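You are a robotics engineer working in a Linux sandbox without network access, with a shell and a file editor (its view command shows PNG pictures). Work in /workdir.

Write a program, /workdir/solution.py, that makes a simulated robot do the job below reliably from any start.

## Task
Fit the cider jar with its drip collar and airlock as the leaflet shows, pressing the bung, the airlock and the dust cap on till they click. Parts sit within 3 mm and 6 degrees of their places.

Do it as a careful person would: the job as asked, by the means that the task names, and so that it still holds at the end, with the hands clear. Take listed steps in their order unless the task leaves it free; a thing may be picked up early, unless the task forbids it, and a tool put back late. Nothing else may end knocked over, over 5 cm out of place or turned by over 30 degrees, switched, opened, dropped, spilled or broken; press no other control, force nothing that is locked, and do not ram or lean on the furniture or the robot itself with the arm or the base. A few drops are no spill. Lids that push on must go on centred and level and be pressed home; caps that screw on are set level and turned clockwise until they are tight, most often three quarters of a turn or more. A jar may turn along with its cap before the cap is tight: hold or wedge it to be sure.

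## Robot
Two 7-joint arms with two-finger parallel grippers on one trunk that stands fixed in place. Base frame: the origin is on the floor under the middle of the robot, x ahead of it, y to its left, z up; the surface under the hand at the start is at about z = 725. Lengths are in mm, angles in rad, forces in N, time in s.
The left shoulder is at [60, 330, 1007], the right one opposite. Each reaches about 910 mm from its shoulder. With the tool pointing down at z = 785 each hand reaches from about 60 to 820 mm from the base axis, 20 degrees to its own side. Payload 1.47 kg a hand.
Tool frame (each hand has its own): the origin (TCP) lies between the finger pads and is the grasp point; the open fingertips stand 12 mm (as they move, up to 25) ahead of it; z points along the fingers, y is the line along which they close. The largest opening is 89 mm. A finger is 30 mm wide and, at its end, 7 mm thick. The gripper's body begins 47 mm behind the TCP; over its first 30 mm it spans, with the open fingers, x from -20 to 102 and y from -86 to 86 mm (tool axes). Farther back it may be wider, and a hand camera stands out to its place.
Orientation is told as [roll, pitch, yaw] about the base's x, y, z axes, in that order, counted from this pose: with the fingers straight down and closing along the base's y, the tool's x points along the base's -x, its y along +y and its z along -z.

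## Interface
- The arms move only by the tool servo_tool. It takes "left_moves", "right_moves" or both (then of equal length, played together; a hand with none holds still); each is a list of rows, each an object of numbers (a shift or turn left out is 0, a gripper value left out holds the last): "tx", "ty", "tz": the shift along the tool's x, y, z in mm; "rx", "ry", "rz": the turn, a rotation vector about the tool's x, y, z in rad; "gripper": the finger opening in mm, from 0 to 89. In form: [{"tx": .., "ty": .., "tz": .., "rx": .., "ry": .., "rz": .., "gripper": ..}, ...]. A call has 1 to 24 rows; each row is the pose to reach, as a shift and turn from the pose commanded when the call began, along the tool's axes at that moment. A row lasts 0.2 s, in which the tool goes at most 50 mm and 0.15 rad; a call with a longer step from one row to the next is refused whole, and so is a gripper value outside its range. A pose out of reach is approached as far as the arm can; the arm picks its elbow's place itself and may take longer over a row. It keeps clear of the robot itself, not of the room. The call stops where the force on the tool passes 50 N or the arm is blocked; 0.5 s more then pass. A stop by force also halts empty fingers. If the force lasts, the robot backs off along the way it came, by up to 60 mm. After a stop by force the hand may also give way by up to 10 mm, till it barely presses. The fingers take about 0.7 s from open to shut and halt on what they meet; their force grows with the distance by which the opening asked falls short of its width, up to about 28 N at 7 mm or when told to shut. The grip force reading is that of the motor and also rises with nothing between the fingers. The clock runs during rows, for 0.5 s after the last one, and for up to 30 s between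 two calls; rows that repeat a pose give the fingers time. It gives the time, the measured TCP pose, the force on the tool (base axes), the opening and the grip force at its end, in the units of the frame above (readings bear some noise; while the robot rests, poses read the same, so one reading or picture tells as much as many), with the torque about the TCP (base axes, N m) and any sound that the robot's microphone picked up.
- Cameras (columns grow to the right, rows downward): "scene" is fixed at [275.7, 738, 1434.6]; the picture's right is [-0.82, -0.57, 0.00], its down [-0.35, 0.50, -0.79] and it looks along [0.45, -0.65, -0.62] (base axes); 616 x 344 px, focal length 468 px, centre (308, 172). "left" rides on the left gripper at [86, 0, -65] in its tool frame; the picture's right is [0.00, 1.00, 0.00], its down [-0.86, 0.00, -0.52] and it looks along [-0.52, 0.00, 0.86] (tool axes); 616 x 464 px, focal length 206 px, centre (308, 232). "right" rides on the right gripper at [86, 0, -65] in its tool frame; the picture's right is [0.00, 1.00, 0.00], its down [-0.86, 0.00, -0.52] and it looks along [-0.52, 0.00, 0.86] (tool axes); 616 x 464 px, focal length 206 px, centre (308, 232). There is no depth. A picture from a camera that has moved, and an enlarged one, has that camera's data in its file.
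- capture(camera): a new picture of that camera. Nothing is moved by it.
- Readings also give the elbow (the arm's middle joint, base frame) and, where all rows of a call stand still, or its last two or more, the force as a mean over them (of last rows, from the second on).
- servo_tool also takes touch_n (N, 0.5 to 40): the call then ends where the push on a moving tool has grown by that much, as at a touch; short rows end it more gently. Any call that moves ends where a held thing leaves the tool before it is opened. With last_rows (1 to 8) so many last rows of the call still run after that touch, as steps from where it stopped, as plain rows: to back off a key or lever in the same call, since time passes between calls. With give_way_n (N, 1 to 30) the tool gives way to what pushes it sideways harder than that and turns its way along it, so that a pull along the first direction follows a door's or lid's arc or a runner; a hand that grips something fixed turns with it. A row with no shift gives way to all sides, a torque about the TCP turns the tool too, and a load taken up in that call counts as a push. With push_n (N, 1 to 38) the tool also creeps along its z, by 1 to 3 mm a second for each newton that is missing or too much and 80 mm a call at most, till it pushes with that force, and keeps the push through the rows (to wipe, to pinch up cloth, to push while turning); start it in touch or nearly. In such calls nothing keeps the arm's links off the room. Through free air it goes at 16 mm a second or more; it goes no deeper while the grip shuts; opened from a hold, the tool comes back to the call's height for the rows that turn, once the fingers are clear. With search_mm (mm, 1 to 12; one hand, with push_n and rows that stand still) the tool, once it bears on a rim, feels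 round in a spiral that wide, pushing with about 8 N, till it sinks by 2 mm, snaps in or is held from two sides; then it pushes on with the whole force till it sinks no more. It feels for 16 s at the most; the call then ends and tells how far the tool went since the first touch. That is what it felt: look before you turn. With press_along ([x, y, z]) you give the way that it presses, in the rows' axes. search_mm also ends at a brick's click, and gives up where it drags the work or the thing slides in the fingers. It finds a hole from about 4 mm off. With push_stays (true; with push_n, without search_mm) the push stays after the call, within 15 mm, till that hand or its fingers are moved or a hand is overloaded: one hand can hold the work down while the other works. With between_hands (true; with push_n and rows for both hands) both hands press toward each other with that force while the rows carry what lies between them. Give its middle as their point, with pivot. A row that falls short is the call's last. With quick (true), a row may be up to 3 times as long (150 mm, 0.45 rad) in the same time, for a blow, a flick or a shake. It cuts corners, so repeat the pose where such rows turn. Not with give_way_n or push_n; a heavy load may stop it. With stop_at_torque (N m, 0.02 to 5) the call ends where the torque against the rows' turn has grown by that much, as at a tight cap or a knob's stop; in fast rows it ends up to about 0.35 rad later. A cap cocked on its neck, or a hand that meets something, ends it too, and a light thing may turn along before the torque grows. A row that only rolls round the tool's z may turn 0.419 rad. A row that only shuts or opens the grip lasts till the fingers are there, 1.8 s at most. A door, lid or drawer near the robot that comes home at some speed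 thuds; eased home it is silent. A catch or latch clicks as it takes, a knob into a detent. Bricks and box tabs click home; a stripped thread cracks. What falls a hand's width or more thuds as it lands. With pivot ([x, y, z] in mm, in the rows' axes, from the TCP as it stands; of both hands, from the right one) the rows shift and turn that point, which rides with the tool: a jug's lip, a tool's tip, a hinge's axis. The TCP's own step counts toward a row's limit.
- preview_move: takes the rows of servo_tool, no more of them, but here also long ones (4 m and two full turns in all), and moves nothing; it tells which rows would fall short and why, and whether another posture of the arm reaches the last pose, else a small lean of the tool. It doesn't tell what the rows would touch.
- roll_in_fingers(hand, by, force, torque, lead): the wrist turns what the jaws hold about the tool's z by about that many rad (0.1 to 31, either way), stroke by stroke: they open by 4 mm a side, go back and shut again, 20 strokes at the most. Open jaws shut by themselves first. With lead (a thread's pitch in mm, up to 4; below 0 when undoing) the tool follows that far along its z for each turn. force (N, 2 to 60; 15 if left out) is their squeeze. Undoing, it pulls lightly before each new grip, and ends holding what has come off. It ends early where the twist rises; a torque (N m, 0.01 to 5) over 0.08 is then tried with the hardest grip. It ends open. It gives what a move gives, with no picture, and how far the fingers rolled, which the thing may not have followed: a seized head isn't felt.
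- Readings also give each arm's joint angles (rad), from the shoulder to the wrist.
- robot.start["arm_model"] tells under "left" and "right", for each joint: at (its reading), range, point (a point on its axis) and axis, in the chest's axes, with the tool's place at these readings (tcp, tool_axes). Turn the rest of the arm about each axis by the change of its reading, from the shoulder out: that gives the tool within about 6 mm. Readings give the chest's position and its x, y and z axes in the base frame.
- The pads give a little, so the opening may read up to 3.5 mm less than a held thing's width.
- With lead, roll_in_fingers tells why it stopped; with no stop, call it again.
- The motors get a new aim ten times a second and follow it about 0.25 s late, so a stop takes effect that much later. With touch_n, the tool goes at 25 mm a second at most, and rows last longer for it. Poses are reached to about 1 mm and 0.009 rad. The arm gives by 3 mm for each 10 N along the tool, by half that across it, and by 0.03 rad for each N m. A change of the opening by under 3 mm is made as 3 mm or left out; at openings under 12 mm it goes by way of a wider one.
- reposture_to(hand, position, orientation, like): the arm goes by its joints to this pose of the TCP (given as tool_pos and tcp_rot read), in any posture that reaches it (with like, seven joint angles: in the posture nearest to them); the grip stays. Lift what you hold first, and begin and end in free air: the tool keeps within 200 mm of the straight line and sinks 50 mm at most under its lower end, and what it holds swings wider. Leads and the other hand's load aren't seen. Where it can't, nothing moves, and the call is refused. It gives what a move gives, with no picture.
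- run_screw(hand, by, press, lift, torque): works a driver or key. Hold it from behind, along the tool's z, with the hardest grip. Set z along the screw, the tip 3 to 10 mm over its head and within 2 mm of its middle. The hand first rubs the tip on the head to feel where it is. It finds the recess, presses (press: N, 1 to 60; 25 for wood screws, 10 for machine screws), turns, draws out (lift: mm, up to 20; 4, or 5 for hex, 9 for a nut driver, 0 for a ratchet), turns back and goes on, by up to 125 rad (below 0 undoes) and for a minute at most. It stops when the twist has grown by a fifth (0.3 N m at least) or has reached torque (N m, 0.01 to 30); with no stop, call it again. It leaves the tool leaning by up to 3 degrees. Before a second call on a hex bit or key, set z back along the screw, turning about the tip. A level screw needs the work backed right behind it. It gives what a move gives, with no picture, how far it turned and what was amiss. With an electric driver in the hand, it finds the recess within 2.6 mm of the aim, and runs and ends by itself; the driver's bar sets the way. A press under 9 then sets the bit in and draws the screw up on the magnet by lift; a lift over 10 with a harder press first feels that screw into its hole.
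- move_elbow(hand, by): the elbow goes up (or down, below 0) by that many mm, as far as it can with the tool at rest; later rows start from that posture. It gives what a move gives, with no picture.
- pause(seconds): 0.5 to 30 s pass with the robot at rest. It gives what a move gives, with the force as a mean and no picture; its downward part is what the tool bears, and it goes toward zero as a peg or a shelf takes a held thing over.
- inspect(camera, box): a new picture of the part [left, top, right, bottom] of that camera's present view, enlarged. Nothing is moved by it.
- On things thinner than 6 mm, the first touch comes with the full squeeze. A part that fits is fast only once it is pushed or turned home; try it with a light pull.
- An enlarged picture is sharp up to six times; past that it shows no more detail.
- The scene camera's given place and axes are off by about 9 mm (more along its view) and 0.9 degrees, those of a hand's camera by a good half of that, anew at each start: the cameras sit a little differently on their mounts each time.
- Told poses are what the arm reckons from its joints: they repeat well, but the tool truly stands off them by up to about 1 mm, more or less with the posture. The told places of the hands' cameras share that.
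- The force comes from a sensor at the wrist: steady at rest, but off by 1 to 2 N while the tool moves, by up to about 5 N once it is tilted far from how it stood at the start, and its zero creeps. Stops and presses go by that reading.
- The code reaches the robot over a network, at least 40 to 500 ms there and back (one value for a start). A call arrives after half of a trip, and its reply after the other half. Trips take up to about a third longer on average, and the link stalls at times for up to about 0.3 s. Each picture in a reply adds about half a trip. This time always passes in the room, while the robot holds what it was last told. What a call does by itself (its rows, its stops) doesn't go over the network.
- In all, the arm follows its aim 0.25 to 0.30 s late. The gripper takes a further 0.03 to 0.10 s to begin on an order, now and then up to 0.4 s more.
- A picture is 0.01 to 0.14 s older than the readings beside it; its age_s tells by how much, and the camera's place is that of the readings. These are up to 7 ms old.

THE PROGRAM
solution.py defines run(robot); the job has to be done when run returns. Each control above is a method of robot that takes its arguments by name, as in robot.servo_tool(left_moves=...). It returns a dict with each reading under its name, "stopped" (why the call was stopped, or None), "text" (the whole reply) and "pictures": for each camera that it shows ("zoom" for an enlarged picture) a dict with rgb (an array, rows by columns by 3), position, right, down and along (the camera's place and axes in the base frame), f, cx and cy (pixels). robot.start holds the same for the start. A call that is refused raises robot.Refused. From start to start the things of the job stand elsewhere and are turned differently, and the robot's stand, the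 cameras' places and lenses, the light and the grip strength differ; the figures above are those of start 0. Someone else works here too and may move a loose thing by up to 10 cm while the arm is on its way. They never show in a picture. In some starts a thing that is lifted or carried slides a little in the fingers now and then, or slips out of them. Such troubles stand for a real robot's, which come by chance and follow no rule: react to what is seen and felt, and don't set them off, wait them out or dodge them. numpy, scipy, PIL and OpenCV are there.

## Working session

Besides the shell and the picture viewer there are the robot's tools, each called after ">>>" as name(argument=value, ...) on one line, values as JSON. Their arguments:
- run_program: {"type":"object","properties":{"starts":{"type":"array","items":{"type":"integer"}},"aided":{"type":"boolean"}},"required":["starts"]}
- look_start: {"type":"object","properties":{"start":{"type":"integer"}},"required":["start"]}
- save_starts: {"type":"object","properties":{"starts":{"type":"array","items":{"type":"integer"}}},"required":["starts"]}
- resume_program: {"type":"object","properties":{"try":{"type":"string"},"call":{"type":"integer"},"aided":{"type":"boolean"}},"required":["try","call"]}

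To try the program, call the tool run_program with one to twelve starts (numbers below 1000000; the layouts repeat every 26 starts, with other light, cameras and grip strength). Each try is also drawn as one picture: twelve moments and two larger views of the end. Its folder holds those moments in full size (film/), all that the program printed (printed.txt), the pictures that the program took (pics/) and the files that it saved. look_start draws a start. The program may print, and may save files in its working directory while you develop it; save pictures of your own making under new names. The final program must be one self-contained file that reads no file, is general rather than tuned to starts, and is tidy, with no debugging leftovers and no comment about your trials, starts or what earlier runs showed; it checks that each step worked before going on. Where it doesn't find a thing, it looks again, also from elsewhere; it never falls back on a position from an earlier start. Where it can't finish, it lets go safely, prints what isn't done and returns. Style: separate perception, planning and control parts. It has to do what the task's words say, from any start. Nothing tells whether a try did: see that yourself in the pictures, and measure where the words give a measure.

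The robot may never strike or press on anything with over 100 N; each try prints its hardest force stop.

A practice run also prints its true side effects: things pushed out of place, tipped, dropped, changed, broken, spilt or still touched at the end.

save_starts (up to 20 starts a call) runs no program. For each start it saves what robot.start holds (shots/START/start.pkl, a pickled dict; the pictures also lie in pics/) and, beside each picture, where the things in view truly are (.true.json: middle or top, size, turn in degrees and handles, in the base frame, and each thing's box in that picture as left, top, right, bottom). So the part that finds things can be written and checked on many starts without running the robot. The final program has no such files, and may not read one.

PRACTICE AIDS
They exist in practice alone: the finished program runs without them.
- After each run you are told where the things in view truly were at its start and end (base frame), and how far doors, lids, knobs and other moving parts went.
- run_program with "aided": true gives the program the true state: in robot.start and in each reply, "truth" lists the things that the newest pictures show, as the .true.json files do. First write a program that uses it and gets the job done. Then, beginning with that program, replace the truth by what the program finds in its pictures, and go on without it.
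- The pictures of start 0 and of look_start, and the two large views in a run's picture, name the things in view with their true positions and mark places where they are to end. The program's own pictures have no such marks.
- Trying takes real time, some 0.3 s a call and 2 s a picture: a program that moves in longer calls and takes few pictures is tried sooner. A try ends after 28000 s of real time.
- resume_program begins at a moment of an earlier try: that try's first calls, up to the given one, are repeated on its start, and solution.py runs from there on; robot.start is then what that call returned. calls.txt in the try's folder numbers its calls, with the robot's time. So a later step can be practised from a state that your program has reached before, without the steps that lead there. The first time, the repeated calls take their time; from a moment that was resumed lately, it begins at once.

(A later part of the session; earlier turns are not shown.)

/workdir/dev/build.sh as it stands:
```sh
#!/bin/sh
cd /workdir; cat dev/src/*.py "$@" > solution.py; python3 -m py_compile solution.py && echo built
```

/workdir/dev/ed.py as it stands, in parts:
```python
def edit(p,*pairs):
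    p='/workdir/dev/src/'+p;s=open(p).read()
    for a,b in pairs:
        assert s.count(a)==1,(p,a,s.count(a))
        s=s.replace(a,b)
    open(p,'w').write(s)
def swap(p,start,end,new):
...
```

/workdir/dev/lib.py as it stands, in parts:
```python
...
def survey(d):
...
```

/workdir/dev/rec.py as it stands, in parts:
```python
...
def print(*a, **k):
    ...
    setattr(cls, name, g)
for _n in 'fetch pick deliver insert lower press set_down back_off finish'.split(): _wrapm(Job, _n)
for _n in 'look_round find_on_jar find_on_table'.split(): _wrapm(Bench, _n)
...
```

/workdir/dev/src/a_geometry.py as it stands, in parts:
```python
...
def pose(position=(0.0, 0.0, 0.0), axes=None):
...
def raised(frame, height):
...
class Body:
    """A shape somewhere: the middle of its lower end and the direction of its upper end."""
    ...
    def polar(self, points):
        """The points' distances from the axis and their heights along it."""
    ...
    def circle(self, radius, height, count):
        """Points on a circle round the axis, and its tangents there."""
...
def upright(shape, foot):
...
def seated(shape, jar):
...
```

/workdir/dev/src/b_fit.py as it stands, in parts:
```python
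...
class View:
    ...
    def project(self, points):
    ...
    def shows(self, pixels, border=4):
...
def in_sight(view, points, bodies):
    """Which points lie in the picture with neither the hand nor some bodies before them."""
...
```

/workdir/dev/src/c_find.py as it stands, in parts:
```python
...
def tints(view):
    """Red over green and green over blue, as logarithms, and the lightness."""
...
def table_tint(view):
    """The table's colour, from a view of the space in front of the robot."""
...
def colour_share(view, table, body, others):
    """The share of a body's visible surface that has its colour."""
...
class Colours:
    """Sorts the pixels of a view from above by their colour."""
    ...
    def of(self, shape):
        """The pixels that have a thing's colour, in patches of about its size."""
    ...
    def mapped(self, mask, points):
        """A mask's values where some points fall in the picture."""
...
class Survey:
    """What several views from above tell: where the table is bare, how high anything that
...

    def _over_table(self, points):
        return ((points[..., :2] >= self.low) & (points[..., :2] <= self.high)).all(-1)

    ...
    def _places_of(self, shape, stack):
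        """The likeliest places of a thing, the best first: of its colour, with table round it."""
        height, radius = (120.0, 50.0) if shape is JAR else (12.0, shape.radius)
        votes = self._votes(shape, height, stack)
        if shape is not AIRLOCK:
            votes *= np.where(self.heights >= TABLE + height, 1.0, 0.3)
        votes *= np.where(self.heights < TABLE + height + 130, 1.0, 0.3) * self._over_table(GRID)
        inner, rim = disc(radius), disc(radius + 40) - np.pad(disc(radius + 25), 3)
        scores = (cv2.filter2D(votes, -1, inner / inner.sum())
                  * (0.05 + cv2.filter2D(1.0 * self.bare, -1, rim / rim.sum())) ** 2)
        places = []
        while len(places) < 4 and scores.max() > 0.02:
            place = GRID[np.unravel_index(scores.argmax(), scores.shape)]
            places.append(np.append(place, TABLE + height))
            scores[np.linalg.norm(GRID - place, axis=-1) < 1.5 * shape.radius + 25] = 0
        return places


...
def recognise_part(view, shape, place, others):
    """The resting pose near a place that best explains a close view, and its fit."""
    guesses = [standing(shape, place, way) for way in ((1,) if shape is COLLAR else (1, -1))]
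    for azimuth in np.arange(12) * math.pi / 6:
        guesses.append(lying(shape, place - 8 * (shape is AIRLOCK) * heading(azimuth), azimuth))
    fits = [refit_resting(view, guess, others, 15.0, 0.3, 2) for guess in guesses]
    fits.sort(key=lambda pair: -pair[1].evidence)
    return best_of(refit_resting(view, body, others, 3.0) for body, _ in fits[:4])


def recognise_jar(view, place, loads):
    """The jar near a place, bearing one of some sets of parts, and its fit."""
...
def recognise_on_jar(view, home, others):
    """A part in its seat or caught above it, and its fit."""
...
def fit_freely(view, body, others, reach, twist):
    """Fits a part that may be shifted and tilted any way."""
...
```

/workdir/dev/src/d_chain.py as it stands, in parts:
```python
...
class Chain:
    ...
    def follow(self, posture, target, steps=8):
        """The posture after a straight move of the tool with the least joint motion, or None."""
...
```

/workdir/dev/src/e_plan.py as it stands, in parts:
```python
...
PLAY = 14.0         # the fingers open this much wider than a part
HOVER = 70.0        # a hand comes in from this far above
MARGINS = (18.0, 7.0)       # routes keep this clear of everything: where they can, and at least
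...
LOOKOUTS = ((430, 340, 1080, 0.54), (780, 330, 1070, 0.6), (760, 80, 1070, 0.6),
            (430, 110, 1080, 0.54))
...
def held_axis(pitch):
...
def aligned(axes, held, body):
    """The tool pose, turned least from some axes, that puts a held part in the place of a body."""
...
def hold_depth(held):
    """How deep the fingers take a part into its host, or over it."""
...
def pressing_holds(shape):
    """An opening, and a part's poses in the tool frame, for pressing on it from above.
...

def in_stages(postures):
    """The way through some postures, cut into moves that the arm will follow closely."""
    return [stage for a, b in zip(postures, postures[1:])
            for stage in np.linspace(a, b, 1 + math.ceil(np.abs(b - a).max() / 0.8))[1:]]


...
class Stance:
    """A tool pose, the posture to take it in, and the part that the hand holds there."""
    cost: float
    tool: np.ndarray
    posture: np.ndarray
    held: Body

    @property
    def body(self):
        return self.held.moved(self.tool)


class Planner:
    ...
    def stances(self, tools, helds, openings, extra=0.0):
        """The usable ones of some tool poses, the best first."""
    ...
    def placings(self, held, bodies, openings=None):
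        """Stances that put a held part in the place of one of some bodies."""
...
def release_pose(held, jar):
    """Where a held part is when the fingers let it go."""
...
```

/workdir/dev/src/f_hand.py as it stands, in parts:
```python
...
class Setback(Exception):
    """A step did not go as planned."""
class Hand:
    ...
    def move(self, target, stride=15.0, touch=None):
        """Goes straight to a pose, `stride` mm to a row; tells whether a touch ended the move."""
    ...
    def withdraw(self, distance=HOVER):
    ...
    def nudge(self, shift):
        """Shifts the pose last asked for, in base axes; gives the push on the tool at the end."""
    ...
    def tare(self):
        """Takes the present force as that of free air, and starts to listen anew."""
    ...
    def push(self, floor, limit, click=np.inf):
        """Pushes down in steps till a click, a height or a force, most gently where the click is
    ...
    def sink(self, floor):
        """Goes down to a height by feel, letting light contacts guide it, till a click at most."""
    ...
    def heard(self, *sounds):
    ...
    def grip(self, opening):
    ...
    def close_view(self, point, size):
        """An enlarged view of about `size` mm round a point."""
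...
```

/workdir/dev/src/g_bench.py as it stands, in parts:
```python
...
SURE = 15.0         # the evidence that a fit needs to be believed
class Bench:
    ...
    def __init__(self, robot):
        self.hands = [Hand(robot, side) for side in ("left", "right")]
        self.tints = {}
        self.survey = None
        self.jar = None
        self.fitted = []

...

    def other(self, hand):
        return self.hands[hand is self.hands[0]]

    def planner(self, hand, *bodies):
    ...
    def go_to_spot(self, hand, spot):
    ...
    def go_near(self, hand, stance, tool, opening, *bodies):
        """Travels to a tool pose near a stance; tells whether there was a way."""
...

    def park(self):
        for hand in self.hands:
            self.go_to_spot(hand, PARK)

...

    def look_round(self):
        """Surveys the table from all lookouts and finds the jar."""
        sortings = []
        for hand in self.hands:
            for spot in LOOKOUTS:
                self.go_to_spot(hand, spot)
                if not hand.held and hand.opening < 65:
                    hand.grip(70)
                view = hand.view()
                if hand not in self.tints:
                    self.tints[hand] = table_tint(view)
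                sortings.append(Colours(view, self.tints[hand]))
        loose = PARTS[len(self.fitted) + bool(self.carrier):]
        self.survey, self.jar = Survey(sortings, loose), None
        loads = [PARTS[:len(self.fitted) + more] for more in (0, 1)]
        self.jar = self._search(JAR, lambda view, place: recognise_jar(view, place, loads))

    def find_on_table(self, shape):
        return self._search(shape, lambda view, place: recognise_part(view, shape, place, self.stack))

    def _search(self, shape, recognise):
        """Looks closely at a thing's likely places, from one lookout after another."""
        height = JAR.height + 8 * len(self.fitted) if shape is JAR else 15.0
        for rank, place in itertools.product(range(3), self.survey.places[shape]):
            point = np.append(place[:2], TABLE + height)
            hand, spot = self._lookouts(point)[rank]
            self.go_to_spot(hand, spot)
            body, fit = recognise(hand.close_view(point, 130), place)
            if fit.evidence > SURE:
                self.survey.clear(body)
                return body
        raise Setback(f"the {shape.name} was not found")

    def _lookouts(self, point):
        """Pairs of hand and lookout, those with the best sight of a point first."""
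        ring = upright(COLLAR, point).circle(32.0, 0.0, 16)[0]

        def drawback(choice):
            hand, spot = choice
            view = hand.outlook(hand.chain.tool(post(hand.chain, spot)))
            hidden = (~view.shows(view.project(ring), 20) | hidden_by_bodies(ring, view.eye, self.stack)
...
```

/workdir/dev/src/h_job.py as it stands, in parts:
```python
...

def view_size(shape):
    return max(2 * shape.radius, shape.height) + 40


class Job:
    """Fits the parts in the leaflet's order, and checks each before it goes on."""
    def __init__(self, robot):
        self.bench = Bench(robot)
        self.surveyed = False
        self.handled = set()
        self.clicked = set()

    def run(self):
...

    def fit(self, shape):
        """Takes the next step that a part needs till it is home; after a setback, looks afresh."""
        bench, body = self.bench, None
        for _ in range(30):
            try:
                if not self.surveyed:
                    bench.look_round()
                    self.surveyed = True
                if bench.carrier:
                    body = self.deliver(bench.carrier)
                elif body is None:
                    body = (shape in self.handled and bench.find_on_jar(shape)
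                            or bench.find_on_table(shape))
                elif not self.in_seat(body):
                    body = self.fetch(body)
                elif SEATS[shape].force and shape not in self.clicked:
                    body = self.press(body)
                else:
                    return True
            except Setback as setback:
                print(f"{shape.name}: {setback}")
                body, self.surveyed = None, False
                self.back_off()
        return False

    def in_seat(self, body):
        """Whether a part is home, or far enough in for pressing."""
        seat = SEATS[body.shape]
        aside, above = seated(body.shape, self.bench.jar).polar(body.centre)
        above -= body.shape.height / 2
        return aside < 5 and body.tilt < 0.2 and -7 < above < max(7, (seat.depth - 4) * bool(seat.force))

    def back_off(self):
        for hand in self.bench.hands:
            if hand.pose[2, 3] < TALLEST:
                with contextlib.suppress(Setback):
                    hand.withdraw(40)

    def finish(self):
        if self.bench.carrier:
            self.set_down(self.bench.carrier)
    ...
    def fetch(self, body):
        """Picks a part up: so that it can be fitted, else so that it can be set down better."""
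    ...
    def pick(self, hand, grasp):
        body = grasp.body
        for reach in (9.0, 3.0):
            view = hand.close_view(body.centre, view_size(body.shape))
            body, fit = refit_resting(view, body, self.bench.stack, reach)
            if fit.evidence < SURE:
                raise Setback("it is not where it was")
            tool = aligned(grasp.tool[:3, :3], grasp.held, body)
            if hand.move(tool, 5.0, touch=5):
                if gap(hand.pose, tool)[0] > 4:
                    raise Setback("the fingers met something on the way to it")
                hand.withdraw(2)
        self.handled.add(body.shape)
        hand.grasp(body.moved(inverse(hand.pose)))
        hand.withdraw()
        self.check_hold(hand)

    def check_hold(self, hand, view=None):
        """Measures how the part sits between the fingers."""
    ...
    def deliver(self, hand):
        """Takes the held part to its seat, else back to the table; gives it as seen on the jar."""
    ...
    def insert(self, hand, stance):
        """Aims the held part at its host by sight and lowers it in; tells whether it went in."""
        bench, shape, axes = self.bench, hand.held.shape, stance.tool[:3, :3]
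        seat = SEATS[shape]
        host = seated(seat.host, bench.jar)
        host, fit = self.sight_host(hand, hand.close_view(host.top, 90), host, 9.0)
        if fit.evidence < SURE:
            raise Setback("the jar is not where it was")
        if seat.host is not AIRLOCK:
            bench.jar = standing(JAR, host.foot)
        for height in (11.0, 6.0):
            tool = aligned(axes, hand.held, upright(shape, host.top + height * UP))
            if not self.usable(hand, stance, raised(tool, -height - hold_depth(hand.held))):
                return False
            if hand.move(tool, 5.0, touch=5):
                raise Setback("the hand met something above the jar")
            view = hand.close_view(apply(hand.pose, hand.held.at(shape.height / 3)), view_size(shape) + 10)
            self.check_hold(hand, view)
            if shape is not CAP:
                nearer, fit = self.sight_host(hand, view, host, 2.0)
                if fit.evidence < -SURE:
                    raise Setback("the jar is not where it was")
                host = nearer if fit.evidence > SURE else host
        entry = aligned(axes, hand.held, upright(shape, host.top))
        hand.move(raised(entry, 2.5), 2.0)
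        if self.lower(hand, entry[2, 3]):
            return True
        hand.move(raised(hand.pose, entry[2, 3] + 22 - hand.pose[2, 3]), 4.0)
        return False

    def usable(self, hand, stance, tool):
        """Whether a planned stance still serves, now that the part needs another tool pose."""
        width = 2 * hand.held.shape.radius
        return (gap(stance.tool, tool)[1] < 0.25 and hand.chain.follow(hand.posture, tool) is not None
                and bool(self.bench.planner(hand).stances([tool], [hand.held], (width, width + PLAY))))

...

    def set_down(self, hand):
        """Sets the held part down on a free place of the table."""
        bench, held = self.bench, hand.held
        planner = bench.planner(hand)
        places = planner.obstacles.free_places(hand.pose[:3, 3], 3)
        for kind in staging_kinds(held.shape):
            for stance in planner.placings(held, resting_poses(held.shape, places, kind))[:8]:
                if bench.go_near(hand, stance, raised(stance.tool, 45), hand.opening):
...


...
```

```bash
cd /workdir; python3 - <<'E'
import sys;sys.path.insert(0,'/workdir/dev');from ed import *
edit('c_find.py',('place - 8 * (shape is AIRLOCK)','place - 15 * (shape is AIRLOCK)'),
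('< 1.5 * shape.radius + 25] = 0','< shape.radius + shape.height / 2 + 15] = 0'),
('''    def _over_table(self, points):''','''    def best_views(self, shape, point, stack):
        """The views by number, those with the nearest and clearest sight of a thing first."""
        ring = upright(shape, point).circle(32.0, 0.0, 16)[0]

        def drawback(colours):
            view = colours.view
            clear = (colours.mapped(colours.table | colours.of(shape), ring)
                     & view.shows(view.project(ring), 20) & in_sight(view, ring, stack))
            return np.linalg.norm(point - view.eye) - 500 * clear.mean()

        return np.argsort([drawback(colours) for colours in self.sortings])

    def _over_table(self, points):'''))
swap('g_bench.py','    def look_round(self):',None,'''    def look_round(self):
        """Surveys the table from all lookouts and finds the jar."""
        sortings = []
        for hand, spot in self.lookouts:
            self.go_to_spot(hand, spot)
            if not hand.held and hand.opening < 65:
                hand.grip(WIDE)
            view = hand.view()
            if hand not in self.tints:
                self.tints[hand] = table_tint(view)
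            sortings.append(Colours(view, self.tints[hand]))
        self.survey, self.jar = Survey(sortings), None
        loads = [PARTS[:len(self.fitted) + more] for more in (0, 1)]
        self.jar = self._search(JAR, lambda view, place: recognise_jar(view, place, loads))
        if self.jar is None:
            raise Setback("the jar was not found")
        self.survey.spot(PARTS[len(self.fitted) + bool(self.carrier):], self.stack)

    def find_on_table(self, shape):
        """A part on the table, or None."""
        return self._search(shape, lambda view, place: recognise_part(view, shape, place, self.stack))

    def find_on_jar(self, shape, hand=None):
        """A part on the jar, or None: as a hand sees it from where it is, else from right above."""
        home = seated(shape, self.jar)
        if hand is None:
            highest = upright(shape, home.at(SEATS[shape].depth))
            hand, _ = self.reach_for(highest, [sighting_hold(shape)], WIDE, 0)
        view = hand.close_view(home.top, 110)
        return self._confirmed(hand, view, *recognise_on_jar(view, home, self.stack))

    def _search(self, shape, recognise):
        """Looks closely at a thing's likely places, from one lookout after another."""
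        height = JAR.height + 8 * len(self.fitted) if shape is JAR else 15.0
        for rank, place in itertools.product(range(3), self.survey.places.get(shape, ())):
            point = np.append(place[:2], TABLE + height)
            hand, spot = self.lookouts[self.survey.best_views(shape, point, self.stack)[rank]]
            self.go_to_spot(hand, spot)
            view = hand.close_view(point, 130)
            body = self._confirmed(hand, view, *recognise(view, place))
            if body:
                self.survey.clear(body)
                return body
        return None

    def _confirmed(self, hand, view, body, fit):
        """A fitted body if both its edges and its colour bear it out, else None."""
        coloured = colour_share(view, self.tints[hand], body, self.stack) > 0.25
        return body if fit.evidence > SURE and coloured else None
''')
edit('g_bench.py',('''        self.tints = {}
''','''        self.lookouts = list(itertools.product(self.hands, LOOKOUTS))
        self.tints = {}
'''),
('''    def other(self, hand):''','''    @property
    def clicks(self):
        return sum(hand.clicks for hand in self.hands)

    def other(self, hand):'''),
('''    def park(self):''','''    def reach_for(self, body, holds, opening, height):
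        """Takes the handiest arm to a height above where it has a body on the jar at one of some
        poses in its tool frame; gives the hand and the stance."""
        clear = upright(body.shape, body.foot + 6 * UP)
        options = [(hand, stance) for hand in self.hands for hold in holds
                   for stance in self.planner(hand, body).placings(hold, [clear], (opening,))[:3]]
        for hand, stance in sorted(options, key=lambda option: option[1].cost):
            if self.go_near(hand, stance, raised(stance.tool, height), WIDE, body):
                return hand, stance
        raise Setback("no arm gets at the top of the jar")

    def park(self):'''))
edit('e_plan.py',('''HOVER = 70.0 ''','''WIDE = 70.0         # their opening for looking out between them
HOVER = 70.0 '''),
('''def in_stages(postures):''','''def sighting_hold(shape):
    """A part's pose in the tool frame for a look at it from above."""
    return Body(shape, np.array([25.0, 0.0, 54.0 + shape.height]), -UP)


CUP_HOLD = Body(AIRLOCK, np.array([-51.0, 0.0, 12.0]), held_axis(math.pi / 2))  # under the cap


def in_stages(postures):'''))
edit('h_job.py',
('''def view_size(shape):''','''PRESS_LIMIT = 36.0


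def view_size(shape):'''),
('''        self.handled = set()
        self.clicked = set()
''','''        self.brought = set()        # parts that a hand has had over the jar
'''))
swap('h_job.py','    def fit(self, shape):','    def back_off','''    def fit(self, shape):
        """Takes the next step that a part needs till it is home; after a setback, looks afresh."""
        bench, body = self.bench, None
        clicks = sum(SEATS[part].force > 0 for part in (*bench.fitted, shape))
        for _ in range(40):
            try:
                if not self.surveyed:
                    bench.look_round()
                    self.surveyed = True
                if bench.carrier:
                    body = self.deliver(bench.carrier)
                elif body is None:
                    body = self.locate(shape)
                elif not self.in_seat(body):
                    body = self.fetch(body)
                elif SEATS[shape].force and bench.clicks < clicks:
                    body = self.secure(body)
                else:
                    return True
            except Setback as setback:
                print(f"{shape.name}: {setback}")
                body, self.surveyed = None, False
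                self.back_off()
        return False

    def locate(self, shape):
        searches = [self.bench.find_on_table, self.bench.find_on_jar]
        for search in searches[::-1] if shape in self.brought else searches:
            body = search(shape)
            if body:
                return body
        raise Setback("it was not found")

    def in_seat(self, body):
        """Whether a part is home, or far enough in for pressing."""
        seat = SEATS[body.shape]
        aside, above = seated(body.shape, self.bench.jar).polar(body.centre)
        above -= body.shape.height / 2
        highest, steepest = (seat.depth - 4, 0.2) if seat.force else (3.5, 0.11)
        return aside < 5 and body.tilt < steepest and -7 < above < highest

''')
edit('h_job.py',('''        self.handled.add(body.shape)
''',''),
('''            self.check_hold(hand)
            tool = aligned(stance.tool[:3, :3], hand.held, stance.body)
            if self.insert''','''            self.brought.add(shape)
            self.check_hold(hand)
            if self.insert'''),
('''            tool = aligned(axes, hand.held, upright(shape, host.top + height * UP))
            if not self.usable(hand, stance, raised(tool, -height - hold_depth(hand.held))):
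                return False
''','''            if not self.usable(hand, stance):
                return False
            tool = aligned(axes, hand.held, upright(shape, host.top + height * UP))
'''))
swap('h_job.py','    def usable(','    def set_down','''    def usable(self, hand, stance):
        """Whether a planned stance still serves, now that the part has moved in the fingers."""
        held = hand.held
        tool = aligned(stance.tool[:3, :3], held, release_pose(held, self.bench.jar))
        openings = 2 * held.shape.radius + np.array([0, PLAY])
        return (gap(stance.tool, tool)[1] < 0.25 and hand.chain.follow(hand.posture, tool) is not None
                and bool(self.bench.planner(hand).stances([tool], [held], openings)))

    def lower(self, hand, mouth):
        """Lowers the held part by feel from where it enters its host, and presses it home."""
        shape = hand.held.shape
        floor = mouth - hold_depth(hand.held)
        hand.tare()
        hand.sink(floor - 3 * (shape is COLLAR))
        inside = hand.pose[2, 3] < floor + 4.5 or hand.heard("snap")
        if inside and shape in (BUNG, AIRLOCK):
            hand.push(floor - 4.5, PRESS_LIMIT, SEATS[shape].force)
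        return inside

    def secure(self, body):
        """Presses a part that lies in its seat till it clicks; gives it as seen afterwards."""
        clicks = self.bench.clicks
        body = self.press(body)
        if body is None or self.bench.clicks > clicks:
            return body
        return self.fetch(body) if body.shape is BUNG else self.reseat(body)

    def sight_on_jar(self, hand, body, others):
        body, fit = fit_freely(hand.close_view(body.top, 110), body, others, 5.0, 0.1)
        if fit.evidence < SURE:
            raise Setback("it is not where it was")
        return body

    def press(self, body):
        """Presses on a part from above with the fingertips."""
        bench, shape = self.bench, body.shape
        opening, holds = pressing_holds(shape)
        hand, stance = bench.reach_for(body, holds, opening, 30)
        body = self.sight_on_jar(hand, body, bench.stack)
        contact = aligned(stance.tool[:3, :3], stance.held, upright(shape, body.top - shape.height * UP))
        hand.grip(opening)
        for height in (14.0, 6.0):
            hand.move(raised(contact, height), 5.0, touch=5)
        hand.tare()
        floor = contact[2, 3] - (body.foot[2] - seated(shape, bench.jar).foot[2]) - 10
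        hand.move(raised(hand.pose, floor - hand.pose[2, 3]), 1.5, touch=2)
        hand.nudge(hand.push(floor, PRESS_LIMIT, SEATS[shape].force) + 3 * UP)
        hand.move(raised(hand.pose, 45))
        hand.grip(WIDE)
        return bench.find_on_jar(shape, hand)

    def reseat(self, body):
        """Lifts the airlock, and with it a bung that has popped loose, and presses them in anew."""
        bench = self.bench
        airlock = seated(AIRLOCK, bench.jar)
        hand, stance = bench.reach_for(airlock, [CUP_HOLD], WIDE, HOVER)
        hand.move(stance.tool, 5.0, touch=5)
        airlock = self.sight_on_jar(hand, airlock, [body] if body.shape is CAP else [])
        hand.move(aligned(stance.tool[:3, :3], CUP_HOLD, airlock), 3.0)
        level = aligned(stance.tool[:3, :3], CUP_HOLD, upright(AIRLOCK, airlock.foot))
        try:
            hand.grip(2 * AIRLOCK.radius - 9)
            if hand.move(raised(level, 10), 2.0, touch=6):
                hand.clicks += 1        # it holds against a pull, so its click went unheard
            else:
                hand.tare()
                hand.push(level[2, 3] - 2, PRESS_LIMIT, SEATS[BUNG].force)
        finally:
            hand.grip(WIDE)
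        hand.withdraw()
        return bench.find_on_jar(body.shape, hand)

''')
E
sed -i "s/'fetch pick deliver insert lower press set_down back_off finish'/'fetch pick deliver insert lower press reseat set_down back_off finish'/" dev/rec.py
cat > dev/s_pop.py <<'E'


# scenario: knock the bung loose after the airlock and after the cap
_fit = Job.fit; _deliver = Job.deliver; _press = Job.press; _done = set()
def _knock(self, hand, shape):
    bench = self.bench; a = seated(AIRLOCK, bench.jar)
    hand, stance = bench.reach_for(a, [CUP_HOLD], WIDE, HOVER); hand.move(raised(stance.tool, -4), 5.0); hand.tare()
    y = hand.pose[:3, 1]; hand.nudge(12 * y)
    for k in range(16):
        hand.nudge(0.8 * y)
        if hand.heard('pop'): break
    hand.nudge(-12 * y); hand.withdraw(); print('knocked', bench.clicks)
    return bench.find_on_jar(shape, hand)
def _d(self, hand):
    shape = hand.held.shape; r = _deliver(self, hand)
    if shape is AIRLOCK and r and shape not in _done: _done.add(shape); r = _knock(self, hand, shape)
    return r
def _p(self, body):
    r = _press(self, body)
    if body.shape is CAP and r and CAP not in _done: _done.add(CAP); r = _knock(self, None, CAP)
    return r
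Job.deliver = _d; Job.press = _p
E
dev/build.sh dev/rec.py dev/s_pop.py
```

```text
built
```

>>> run_program(starts=[7,10], aided=true)

```text
start 7: the program ran to its end; ended at 4113 s after 2766 calls; force stops 0; side effects: cj bell on the floor; picture: runs/036_start7/film.png
truly, at the start (base frame, mm): cider jar middle [569.0, -33.0, 807.0], turned -119.0 degrees; drip collar middle [559.0, 252.0, 733.0], turned -131.0 degrees; float middle [617.0, -190.0, 745.0], turned 29.0 degrees; bung middle [845.0, 188.0, 742.0], turned -130.0 degrees; airlock middle [651.0, 157.0, 743.0], turned -73.0 degrees; dust cap middle [835.0, -21.0, 732.0], turned 5.0 degrees
truly, at the end (base frame, mm): cider jar middle [567.0, -32.0, 807.0], turned -120.0 degrees; drip collar middle [567.0, -32.0, 871.0], turned -162.0 degrees; bung middle [567.0, -32.0, 887.0], turned -155.0 degrees; airlock middle [566.0, -31.0, 916.0], turned 127.0 degrees; dust cap middle [835.0, -21.0, 732.0], turned 5.0 degrees
ose is now the measured one
airlock: stopped in row 3 (right hand): the held thing left the tool; the commanded pose is now the measured one
airlock: stopped in row 3 (left hand): the held thing left the tool; the commanded pose is now the measured one
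airlock: stopped in row 3 (left hand): the held thing left the tool; the commanded pose is now the measured one
airlock: stopped in row 3 (left hand): the held thing left the tool; the commanded pose is now the measured one
airlock: stopped in row 3 (right hand): the held thing left the tool; the commanded pose is now the measured one
airlock: stopped in row 3 (left hand): the held thing left the tool; the commanded pose is now the measured one
airlock: stopped in row 3 (right hand): the held thing left the tool; the commanded pose is now the measured one
airlock: stopped in row 3 (left hand): the held thing left the tool; the commanded pose is now the measured one
airlock: stopped in row 3 (right hand): the held thing left the tool; the commanded pose is now the measured one
airlock: stopped in row 3 (left hand): the held thing left the tool; the commanded pose is now the measured one
airlock: stopped in row 3 (right hand): the held thing left the tool; the commanded pose is now the measured one
airlock: stopped in row 3 (right hand): the held thing left the tool; the commanded pose is now the measured one
airlock: stopped in row 3 (left hand): the held thing left the tool; the commanded pose is now the measured one
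float: the jar is not where it was
float: the jar is not where it was
float: the jar is not where it was
float: the jar is not where it was
float: the jar is not where it was
float: the jar is not where it was
float: it left the fingers
float: it was not found
float: it was not found
float: it was not found
float: it was not found
float: it was not found
float: it was not found
float: it was not found
float: it was not found
float: it was not found
float: it was not found
float: it was not found
float: it was not found
float: it was not found
float: it was not found
float: it was not found
float: it was not found
float: it was not found
float: it was not found
float: it was not found
float: it was not found
float: it was not found
float: it was not found
float: it was not found
float: it was not found
float: it was not found
float: it was not found
float: it was not found
float: it was not found
float: it was not found
float: it was not found
float: it was not found
Not fitted: float, dust cap.

start 10: the program ran to its end; ended at 5187 s after 2635 calls; force stops 1, the hardest at 50 N; side effects: none; picture: runs/036_start10/film.png
truly, at the start (base frame, mm): cider jar middle [628.0, 194.0, 807.0], turned -80.0 degrees; drip collar middle [620.0, 481.0, 733.0], turned -37.0 degrees; float middle [599.0, 20.0, 745.0], turned 92.0 degrees; bung middle [678.0, 357.0, 742.0], turned -143.0 degrees; airlock middle [813.0, 190.0, 743.0], turned -110.0 degrees; dust cap middle [499.0, -14.0, 732.0], turned -177.0 degrees
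truly, at the end (base frame, mm): cider jar middle [630.0, 193.0, 807.0], turned -80.0 degrees; drip collar middle [630.0, 193.0, 871.0], turned -77.0 degrees; float middle [629.0, 189.0, 927.0], turned 112.0 degrees; bung middle [629.0, 193.0, 887.0], turned -164.0 degrees; airlock middle [630.0, 190.0, 916.0], turned -156.0 degrees; dust cap middle [630.0, 187.0, 954.0], turned -164.0 degrees
solution.py:1567: UserWarning: Gimbal lock detected. Setting third angle to zero since it is not possible to uniquely determine all angles.
  if self.go_near(hand, stance, raised(stance.tool, height), WIDE, body):
knocked 1
airlock: stopped in row 3 (left hand): the force on the tool passed its limit at 50 N (the readings are from after the stop); the commanded pose is now the measured one
knocked 2
dust cap: it is not where it was
dust cap: stopped in row 3 (right hand): the arm was blocked; the commanded pose is now the measured one
dust cap: the jar was not found
dust cap: the jar was not found
dust cap: the jar was not found
dust cap: the jar was not found
dust cap: the jar was not found
dust cap: the jar was not found
dust cap: the jar was not found
dust cap: the jar was not found
dust cap: the jar was not found
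dust cap: the jar was not found
dust cap: the jar was not found
dust cap: the jar was not found
dust cap: the jar was not found
dust cap: the jar was not found
dust cap: stopped in row 3 (right hand): the arm was blocked; the commanded pose is now the measured one
dust cap: the jar was not found
dust cap: the jar was not found
dust cap: the jar was not found
dust cap: the jar was not found
dust cap: the jar was not found
dust cap: the jar was not found
dust cap: the jar was not found
dust cap: the jar was not found
dust cap: the jar was not found
dust cap: the jar was not found
dust cap: the jar was not found
dust cap: the jar was not found
dust cap: the jar was not found
dust cap: the jar was not found
dust cap: the jar was not found
dust cap: the jar was not found
dust cap: the jar was not found
dust cap: the jar was not found
Not fitted: dust cap.
```

```bash
cd /workdir; ls dev dev/src; wc -l dev/src/*; cat dev/build.sh; cat dev/s_pop.py
```

```text
dev:
a.png
arm1.py
arm2.py
arm3.py
b.png
ba.py
ba22.pkl
base0.py
build.sh
ed.py
exp1.py
exp2.py
exp3.py
exp4.py
exp5.py
exp6.py
fing.py
hcls.py
k0.py
lib.py
load.py
m1.py
mf.py
mom.py
mont.py
q.py
rec.py
s_pop.py
sc0.png
sc1.png
sc2.png
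show.py
src
t1.py
t10.py
t11.py
t12.py
t13.py
t14.py
t15.py
t16.py
t17.py
t18.py
t19.py
t2.py
t20.py
t21.py
t22.py
t3.py
t4.py
t5.py
t6.py
t7.py
t8.py
t9.py
tab.py
tab2.py
tq.py
x0.py

dev/src:
a_geometry.py
b_fit.py
c_find.py
d_chain.py
e_plan.py
f_hand.py
g_bench.py
h_job.py
  271 dev/src/a_geometry.py
  317 dev/src/b_fit.py
  295 dev/src/c_find.py
  110 dev/src/d_chain.py
  327 dev/src/e_plan.py
  178 dev/src/f_hand.py
  133 dev/src/g_bench.py
  290 dev/src/h_job.py
 1921 total
#!/bin/sh
cd /workdir; cat dev/src/*.py "$@" > solution.py; python3 -m py_compile solution.py && echo built


# scenario: knock the bung loose after the airlock and after the cap
_fit = Job.fit; _deliver = Job.deliver; _press = Job.press; _done = set()
def _knock(self, hand, shape):
    bench = self.bench; a = seated(AIRLOCK, bench.jar)
    hand, stance = bench.reach_for(a, [CUP_HOLD], WIDE, HOVER); hand.move(raised(stance.tool, -4), 5.0); hand.tare()
    y = hand.pose[:3, 1]; hand.nudge(12 * y)
    for k in range(16):
        hand.nudge(0.8 * y)
        if hand.heard('pop'): break
    hand.nudge(-12 * y); hand.withdraw(); print('knocked', bench.clicks)
    return bench.find_on_jar(shape, hand)
def _d(self, hand):
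    shape = hand.held.shape; r = _deliver(self, hand)
    if shape is AIRLOCK and r and shape not in _done: _done.add(shape); r = _knock(self, hand, shape)
    return r
def _p(self, body):
    r = _press(self, body)
    if body.shape is CAP and r and CAP not in _done: _done.add(CAP); r = _knock(self, None, CAP)
    return r
Job.deliver = _d; Job.press = _p
```

```bash
cd /workdir; cat dev/src/h_job.py
```

```text
# ======================================================================================
# The job
# ======================================================================================

PRESS_LIMIT = 36.0


def view_size(shape):
    return max(2 * shape.radius, shape.height) + 40


class Job:
    """Fits the parts in the leaflet's order, and checks each before it goes on."""

    def __init__(self, robot):
        self.bench = Bench(robot)
        self.surveyed = False
        self.brought = set()        # parts that a hand has had over the jar

    def run(self):
        try:
            self.bench.calibrate()
            for shape in PARTS:
                if not self.fit(shape):
                    break
                self.bench.fitted.append(shape)
            self.finish()
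        except Setback as setback:
            print(f"Stopped: {setback}")
        missing = [shape.name for shape in PARTS if shape not in self.bench.fitted]
        print(f"Not fitted: {', '.join(missing)}." if missing else "All parts are fitted.")

    def fit(self, shape):
        """Takes the next step that a part needs till it is home; after a setback, looks afresh."""
        bench, body = self.bench, None
        clicks = sum(SEATS[part].force > 0 for part in (*bench.fitted, shape))
        for _ in range(40):
            try:
                if not self.surveyed:
                    bench.look_round()
                    self.surveyed = True
                if bench.carrier:
                    body = self.deliver(bench.carrier)
                elif body is None:
                    body = self.locate(shape)
                elif not self.in_seat(body):
                    body = self.fetch(body)
                elif SEATS[shape].force and bench.clicks < clicks:
                    body = self.secure(body)
                else:
                    return True
            except Setback as setback:
                print(f"{shape.name}: {setback}")
                body, self.surveyed = None, False
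                self.back_off()
        return False

    def locate(self, shape):
        searches = [self.bench.find_on_table, self.bench.find_on_jar]
        for search in searches[::-1] if shape in self.brought else searches:
            body = search(shape)
            if body:
                return body
        raise Setback("it was not found")

    def in_seat(self, body):
        """Whether a part is home, or far enough in for pressing."""
        seat = SEATS[body.shape]
        aside, above = seated(body.shape, self.bench.jar).polar(body.centre)
        above -= body.shape.height / 2
        highest, steepest = (seat.depth - 4, 0.2) if seat.force else (3.5, 0.11)
        return aside < 5 and body.tilt < steepest and -7 < above < highest

    def back_off(self):
        for hand in self.bench.hands:
            if hand.pose[2, 3] < TALLEST:
                with contextlib.suppress(Setback):
                    hand.withdraw(40)

    def finish(self):
        if self.bench.carrier:
            self.set_down(self.bench.carrier)
        self.bench.park()

    def fetch(self, body):
        """Picks a part up: so that it can be fitted, else so that it can be set down better."""
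        bench = self.bench
        planners = [(hand, bench.planner(hand)) for hand in bench.hands]
        for kind in (None, *staging_kinds(body.shape)):
            options = [(cost, grasp, hand) for hand, planner in planners for cost, grasp in
                       (staging_options(planner, body, kind) if kind
                        else fitting_options(planner, body, bench.jar))]
            for _, grasp, hand in sorted(options, key=lambda option: option[0])[:8]:
                hover = shifted(grasp.tool, HOVER * way_out(grasp.tool))
                if bench.go_near(hand, grasp, hover, 2 * body.shape.radius + PLAY, body):
                    return self.pick(hand, grasp)
        raise Setback("no arm can take it where it lies")

    def pick(self, hand, grasp):
        body = grasp.body
        for reach in (9.0, 3.0):
            view = hand.close_view(body.centre, view_size(body.shape))
            body, fit = refit_resting(view, body, self.bench.stack, reach)
            if fit.evidence < SURE:
                raise Setback("it is not where it was")
            tool = aligned(grasp.tool[:3, :3], grasp.held, body)
            if hand.move(tool, 5.0, touch=5):
                if gap(hand.pose, tool)[0] > 4:
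                    raise Setback("the fingers met something on the way to it")
                hand.withdraw(2)
        hand.grasp(body.moved(inverse(hand.pose)))
        hand.withdraw()
        self.check_hold(hand)

    def check_hold(self, hand, view=None):
        """Measures how the part sits between the fingers."""
        held = hand.held
        view = view or hand.close_view(apply(hand.pose, held.centre), view_size(held.shape))
        held, fit = fit_in_hand(view, hand.held)
        if fit.support < 0.7:
            held, fit = best_of([(held, fit), fit_in_hand(view, hand.held, 16.0, 0.6)])
        if fit.evidence < SURE:
            raise Setback("it can't be made out between the fingers")
        hand.held = held

    def deliver(self, hand):
        """Takes the held part to its seat, else back to the table; gives it as seen on the jar."""
        bench, shape = self.bench, hand.held.shape
        for _ in range(4):
            stance = self.approach_jar(hand)
            if stance is None:
                break
            self.brought.add(shape)
            self.check_hold(hand)
            if self.insert(hand, stance):
                hand.release()
                hand.withdraw(55)
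                return bench.find_on_jar(shape, hand)
        return self.set_down(hand)

    def approach_jar(self, hand):
        """Brings the held part over the jar so that its host is in sight; gives the last stance."""
        bench, held = self.bench, hand.held
        host = [body for body in bench.stack if body.shape is SEATS[held.shape].host]
        for stance in bench.planner(hand).placings(held, [release_pose(held, bench.jar)])[:5]:
            back = -heading(bearing(stance.tool[:3, 0] + stance.tool[:3, 2]))
            above = raised(stance.tool, hold_depth(held) + 22)

            def sight(tool):
                others = [held.moved(tool), *(body for body in bench.stack if body.shape is not host[0].shape)]
                return len(visible_edges(hand.outlook(tool), host, others).points)

            for tool in sorted((shifted(above, step * back) for step in (0, 25, 50)), key=sight)[::-1]:
                if bench.go_near(hand, stance, tool, hand.opening):
                    return stance
        return None

    def sight_host(self, hand, view, host, reach):
        """Fits what the held part goes into; gives it and the fit."""
        shapes = {host.shape, JAR} if host.shape is BUNG else {host.shape}
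        shift = pose(host.foot - seated(host.shape, self.bench.jar).foot)
        stack = sorted((body.moved(shift) for body in self.bench.stack),
                       key=lambda body: body.shape is not host.shape)
        others = [hand.held.moved(view.tool), *(body for body in stack if body.shape not in shapes)]
        (host, *_), fit = fit_upright(view, [body for body in stack if body.shape in shapes], others, reach)
        return host, fit

    def insert(self, hand, stance):
        """Aims the held part at its host by sight and lowers it in; tells whether it went in."""
        bench, shape, axes = self.bench, hand.held.shape, stance.tool[:3, :3]
        seat = SEATS[shape]
        host = seated(seat.host, bench.jar)
        host, fit = self.sight_host(hand, hand.close_view(host.top, 90), host, 9.0)
        if fit.evidence < SURE:
            raise Setback("the jar is not where it was")
        if seat.host is not AIRLOCK:
            bench.jar = standing(JAR, host.foot)
        for height in (11.0, 6.0):
            if not self.usable(hand, stance):
                return False
            tool = aligned(axes, hand.held, upright(shape, host.top + height * UP))
            if hand.move(tool, 5.0, touch=5):
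                raise Setback("the hand met something above the jar")
            view = hand.close_view(apply(hand.pose, hand.held.at(shape.height / 3)), view_size(shape) + 10)
            self.check_hold(hand, view)
            if shape is not CAP:
                nearer, fit = self.sight_host(hand, view, host, 2.0)
                if fit.evidence < -SURE:
                    raise Setback("the jar is not where it was")
                host = nearer if fit.evidence > SURE else host
        entry = aligned(axes, hand.held, upright(shape, host.top))
        hand.move(raised(entry, 2.5), 2.0)
        if self.lower(hand, entry[2, 3]):
            return True
        hand.move(raised(hand.pose, entry[2, 3] + 22 - hand.pose[2, 3]), 4.0)
        return False

    def usable(self, hand, stance):
        """Whether a planned stance still serves, now that the part has moved in the fingers."""
        held = hand.held
        tool = aligned(stance.tool[:3, :3], held, release_pose(held, self.bench.jar))
        openings = 2 * held.shape.radius + np.array([0, PLAY])
        return (gap(stance.tool, tool)[1] < 0.25 and hand.chain.follow(hand.posture, tool) is not None
                and bool(self.bench.planner(hand).stances([tool], [held], openings)))

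    def lower(self, hand, mouth):
        """Lowers the held part by feel from where it enters its host, and presses it home."""
        shape = hand.held.shape
        floor = mouth - hold_depth(hand.held)
        hand.tare()
        hand.sink(floor - 3 * (shape is COLLAR))
        inside = hand.pose[2, 3] < floor + 4.5 or hand.heard("snap")
        if inside and shape in (BUNG, AIRLOCK):
            hand.push(floor - 4.5, PRESS_LIMIT, SEATS[shape].force)
        return inside

    def secure(self, body):
        """Presses a part that lies in its seat till it clicks; gives it as seen afterwards."""
        clicks = self.bench.clicks
        body = self.press(body)
        if body is None or self.bench.clicks > clicks:
            return body
        return self.fetch(body) if body.shape is BUNG else self.reseat(body)

    def sight_on_jar(self, hand, body, others):
        body, fit = fit_freely(hand.close_view(body.top, 110), body, others, 5.0, 0.1)
        if fit.evidence < SURE:
            raise Setback("it is not where it was")
        return body

    def press(self, body):
        """Presses on a part from above with the fingertips."""
        bench, shape = self.bench, body.shape
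        opening, holds = pressing_holds(shape)
        hand, stance = bench.reach_for(body, holds, opening, 30)
        body = self.sight_on_jar(hand, body, bench.stack)
        contact = aligned(stance.tool[:3, :3], stance.held, upright(shape, body.top - shape.height * UP))
        hand.grip(opening)
        for height in (14.0, 6.0):
            hand.move(raised(contact, height), 5.0, touch=5)
        hand.tare()
        floor = contact[2, 3] - (body.foot[2] - seated(shape, bench.jar).foot[2]) - 10
        hand.move(raised(hand.pose, floor - hand.pose[2, 3]), 1.5, touch=2)
        hand.nudge(hand.push(floor, PRESS_LIMIT, SEATS[shape].force) + 3 * UP)
        hand.move(raised(hand.pose, 45))
        hand.grip(WIDE)
        return bench.find_on_jar(shape, hand)

    def reseat(self, body):
        """Lifts the airlock, and with it a bung that has popped loose, and presses them in anew."""
        bench = self.bench
        airlock = seated(AIRLOCK, bench.jar)
        hand, stance = bench.reach_for(airlock, [CUP_HOLD], WIDE, HOVER)
        hand.move(stance.tool, 5.0, touch=5)
        airlock = self.sight_on_jar(hand, airlock, [body] if body.shape is CAP else [])
        hand.move(aligned(stance.tool[:3, :3], CUP_HOLD, airlock), 3.0)
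        level = aligned(stance.tool[:3, :3], CUP_HOLD, upright(AIRLOCK, airlock.foot))
        try:
            hand.grip(2 * AIRLOCK.radius - 9)
            if hand.move(raised(level, 10), 2.0, touch=6):
                hand.clicks += 1        # it holds against a pull, so its click went unheard
            else:
                hand.tare()
                hand.push(level[2, 3] - 2, PRESS_LIMIT, SEATS[BUNG].force)
        finally:
            hand.grip(WIDE)
        hand.withdraw()
        return bench.find_on_jar(body.shape, hand)

    def set_down(self, hand):
        """Sets the held part down on a free place of the table."""
        bench, held = self.bench, hand.held
        planner = bench.planner(hand)
        places = planner.obstacles.free_places(hand.pose[:3, 3], 3)
        for kind in staging_kinds(held.shape):
            for stance in planner.placings(held, resting_poses(held.shape, places, kind))[:8]:
                if bench.go_near(hand, stance, raised(stance.tool, 45), hand.opening):
                    self.check_hold(hand)
                    tool = aligned(stance.tool[:3, :3], hand.held, stance.body)
                    hand.move(raised(tool, 12), 5.0, touch=5) or hand.move(raised(tool, -5), 2.0, touch=3)
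                    hand.release()
                    hand.withdraw()
                    self.surveyed = False
                    return None
        raise Setback("there is no way to set it down")


def run(robot):
    Job(robot).run()
```

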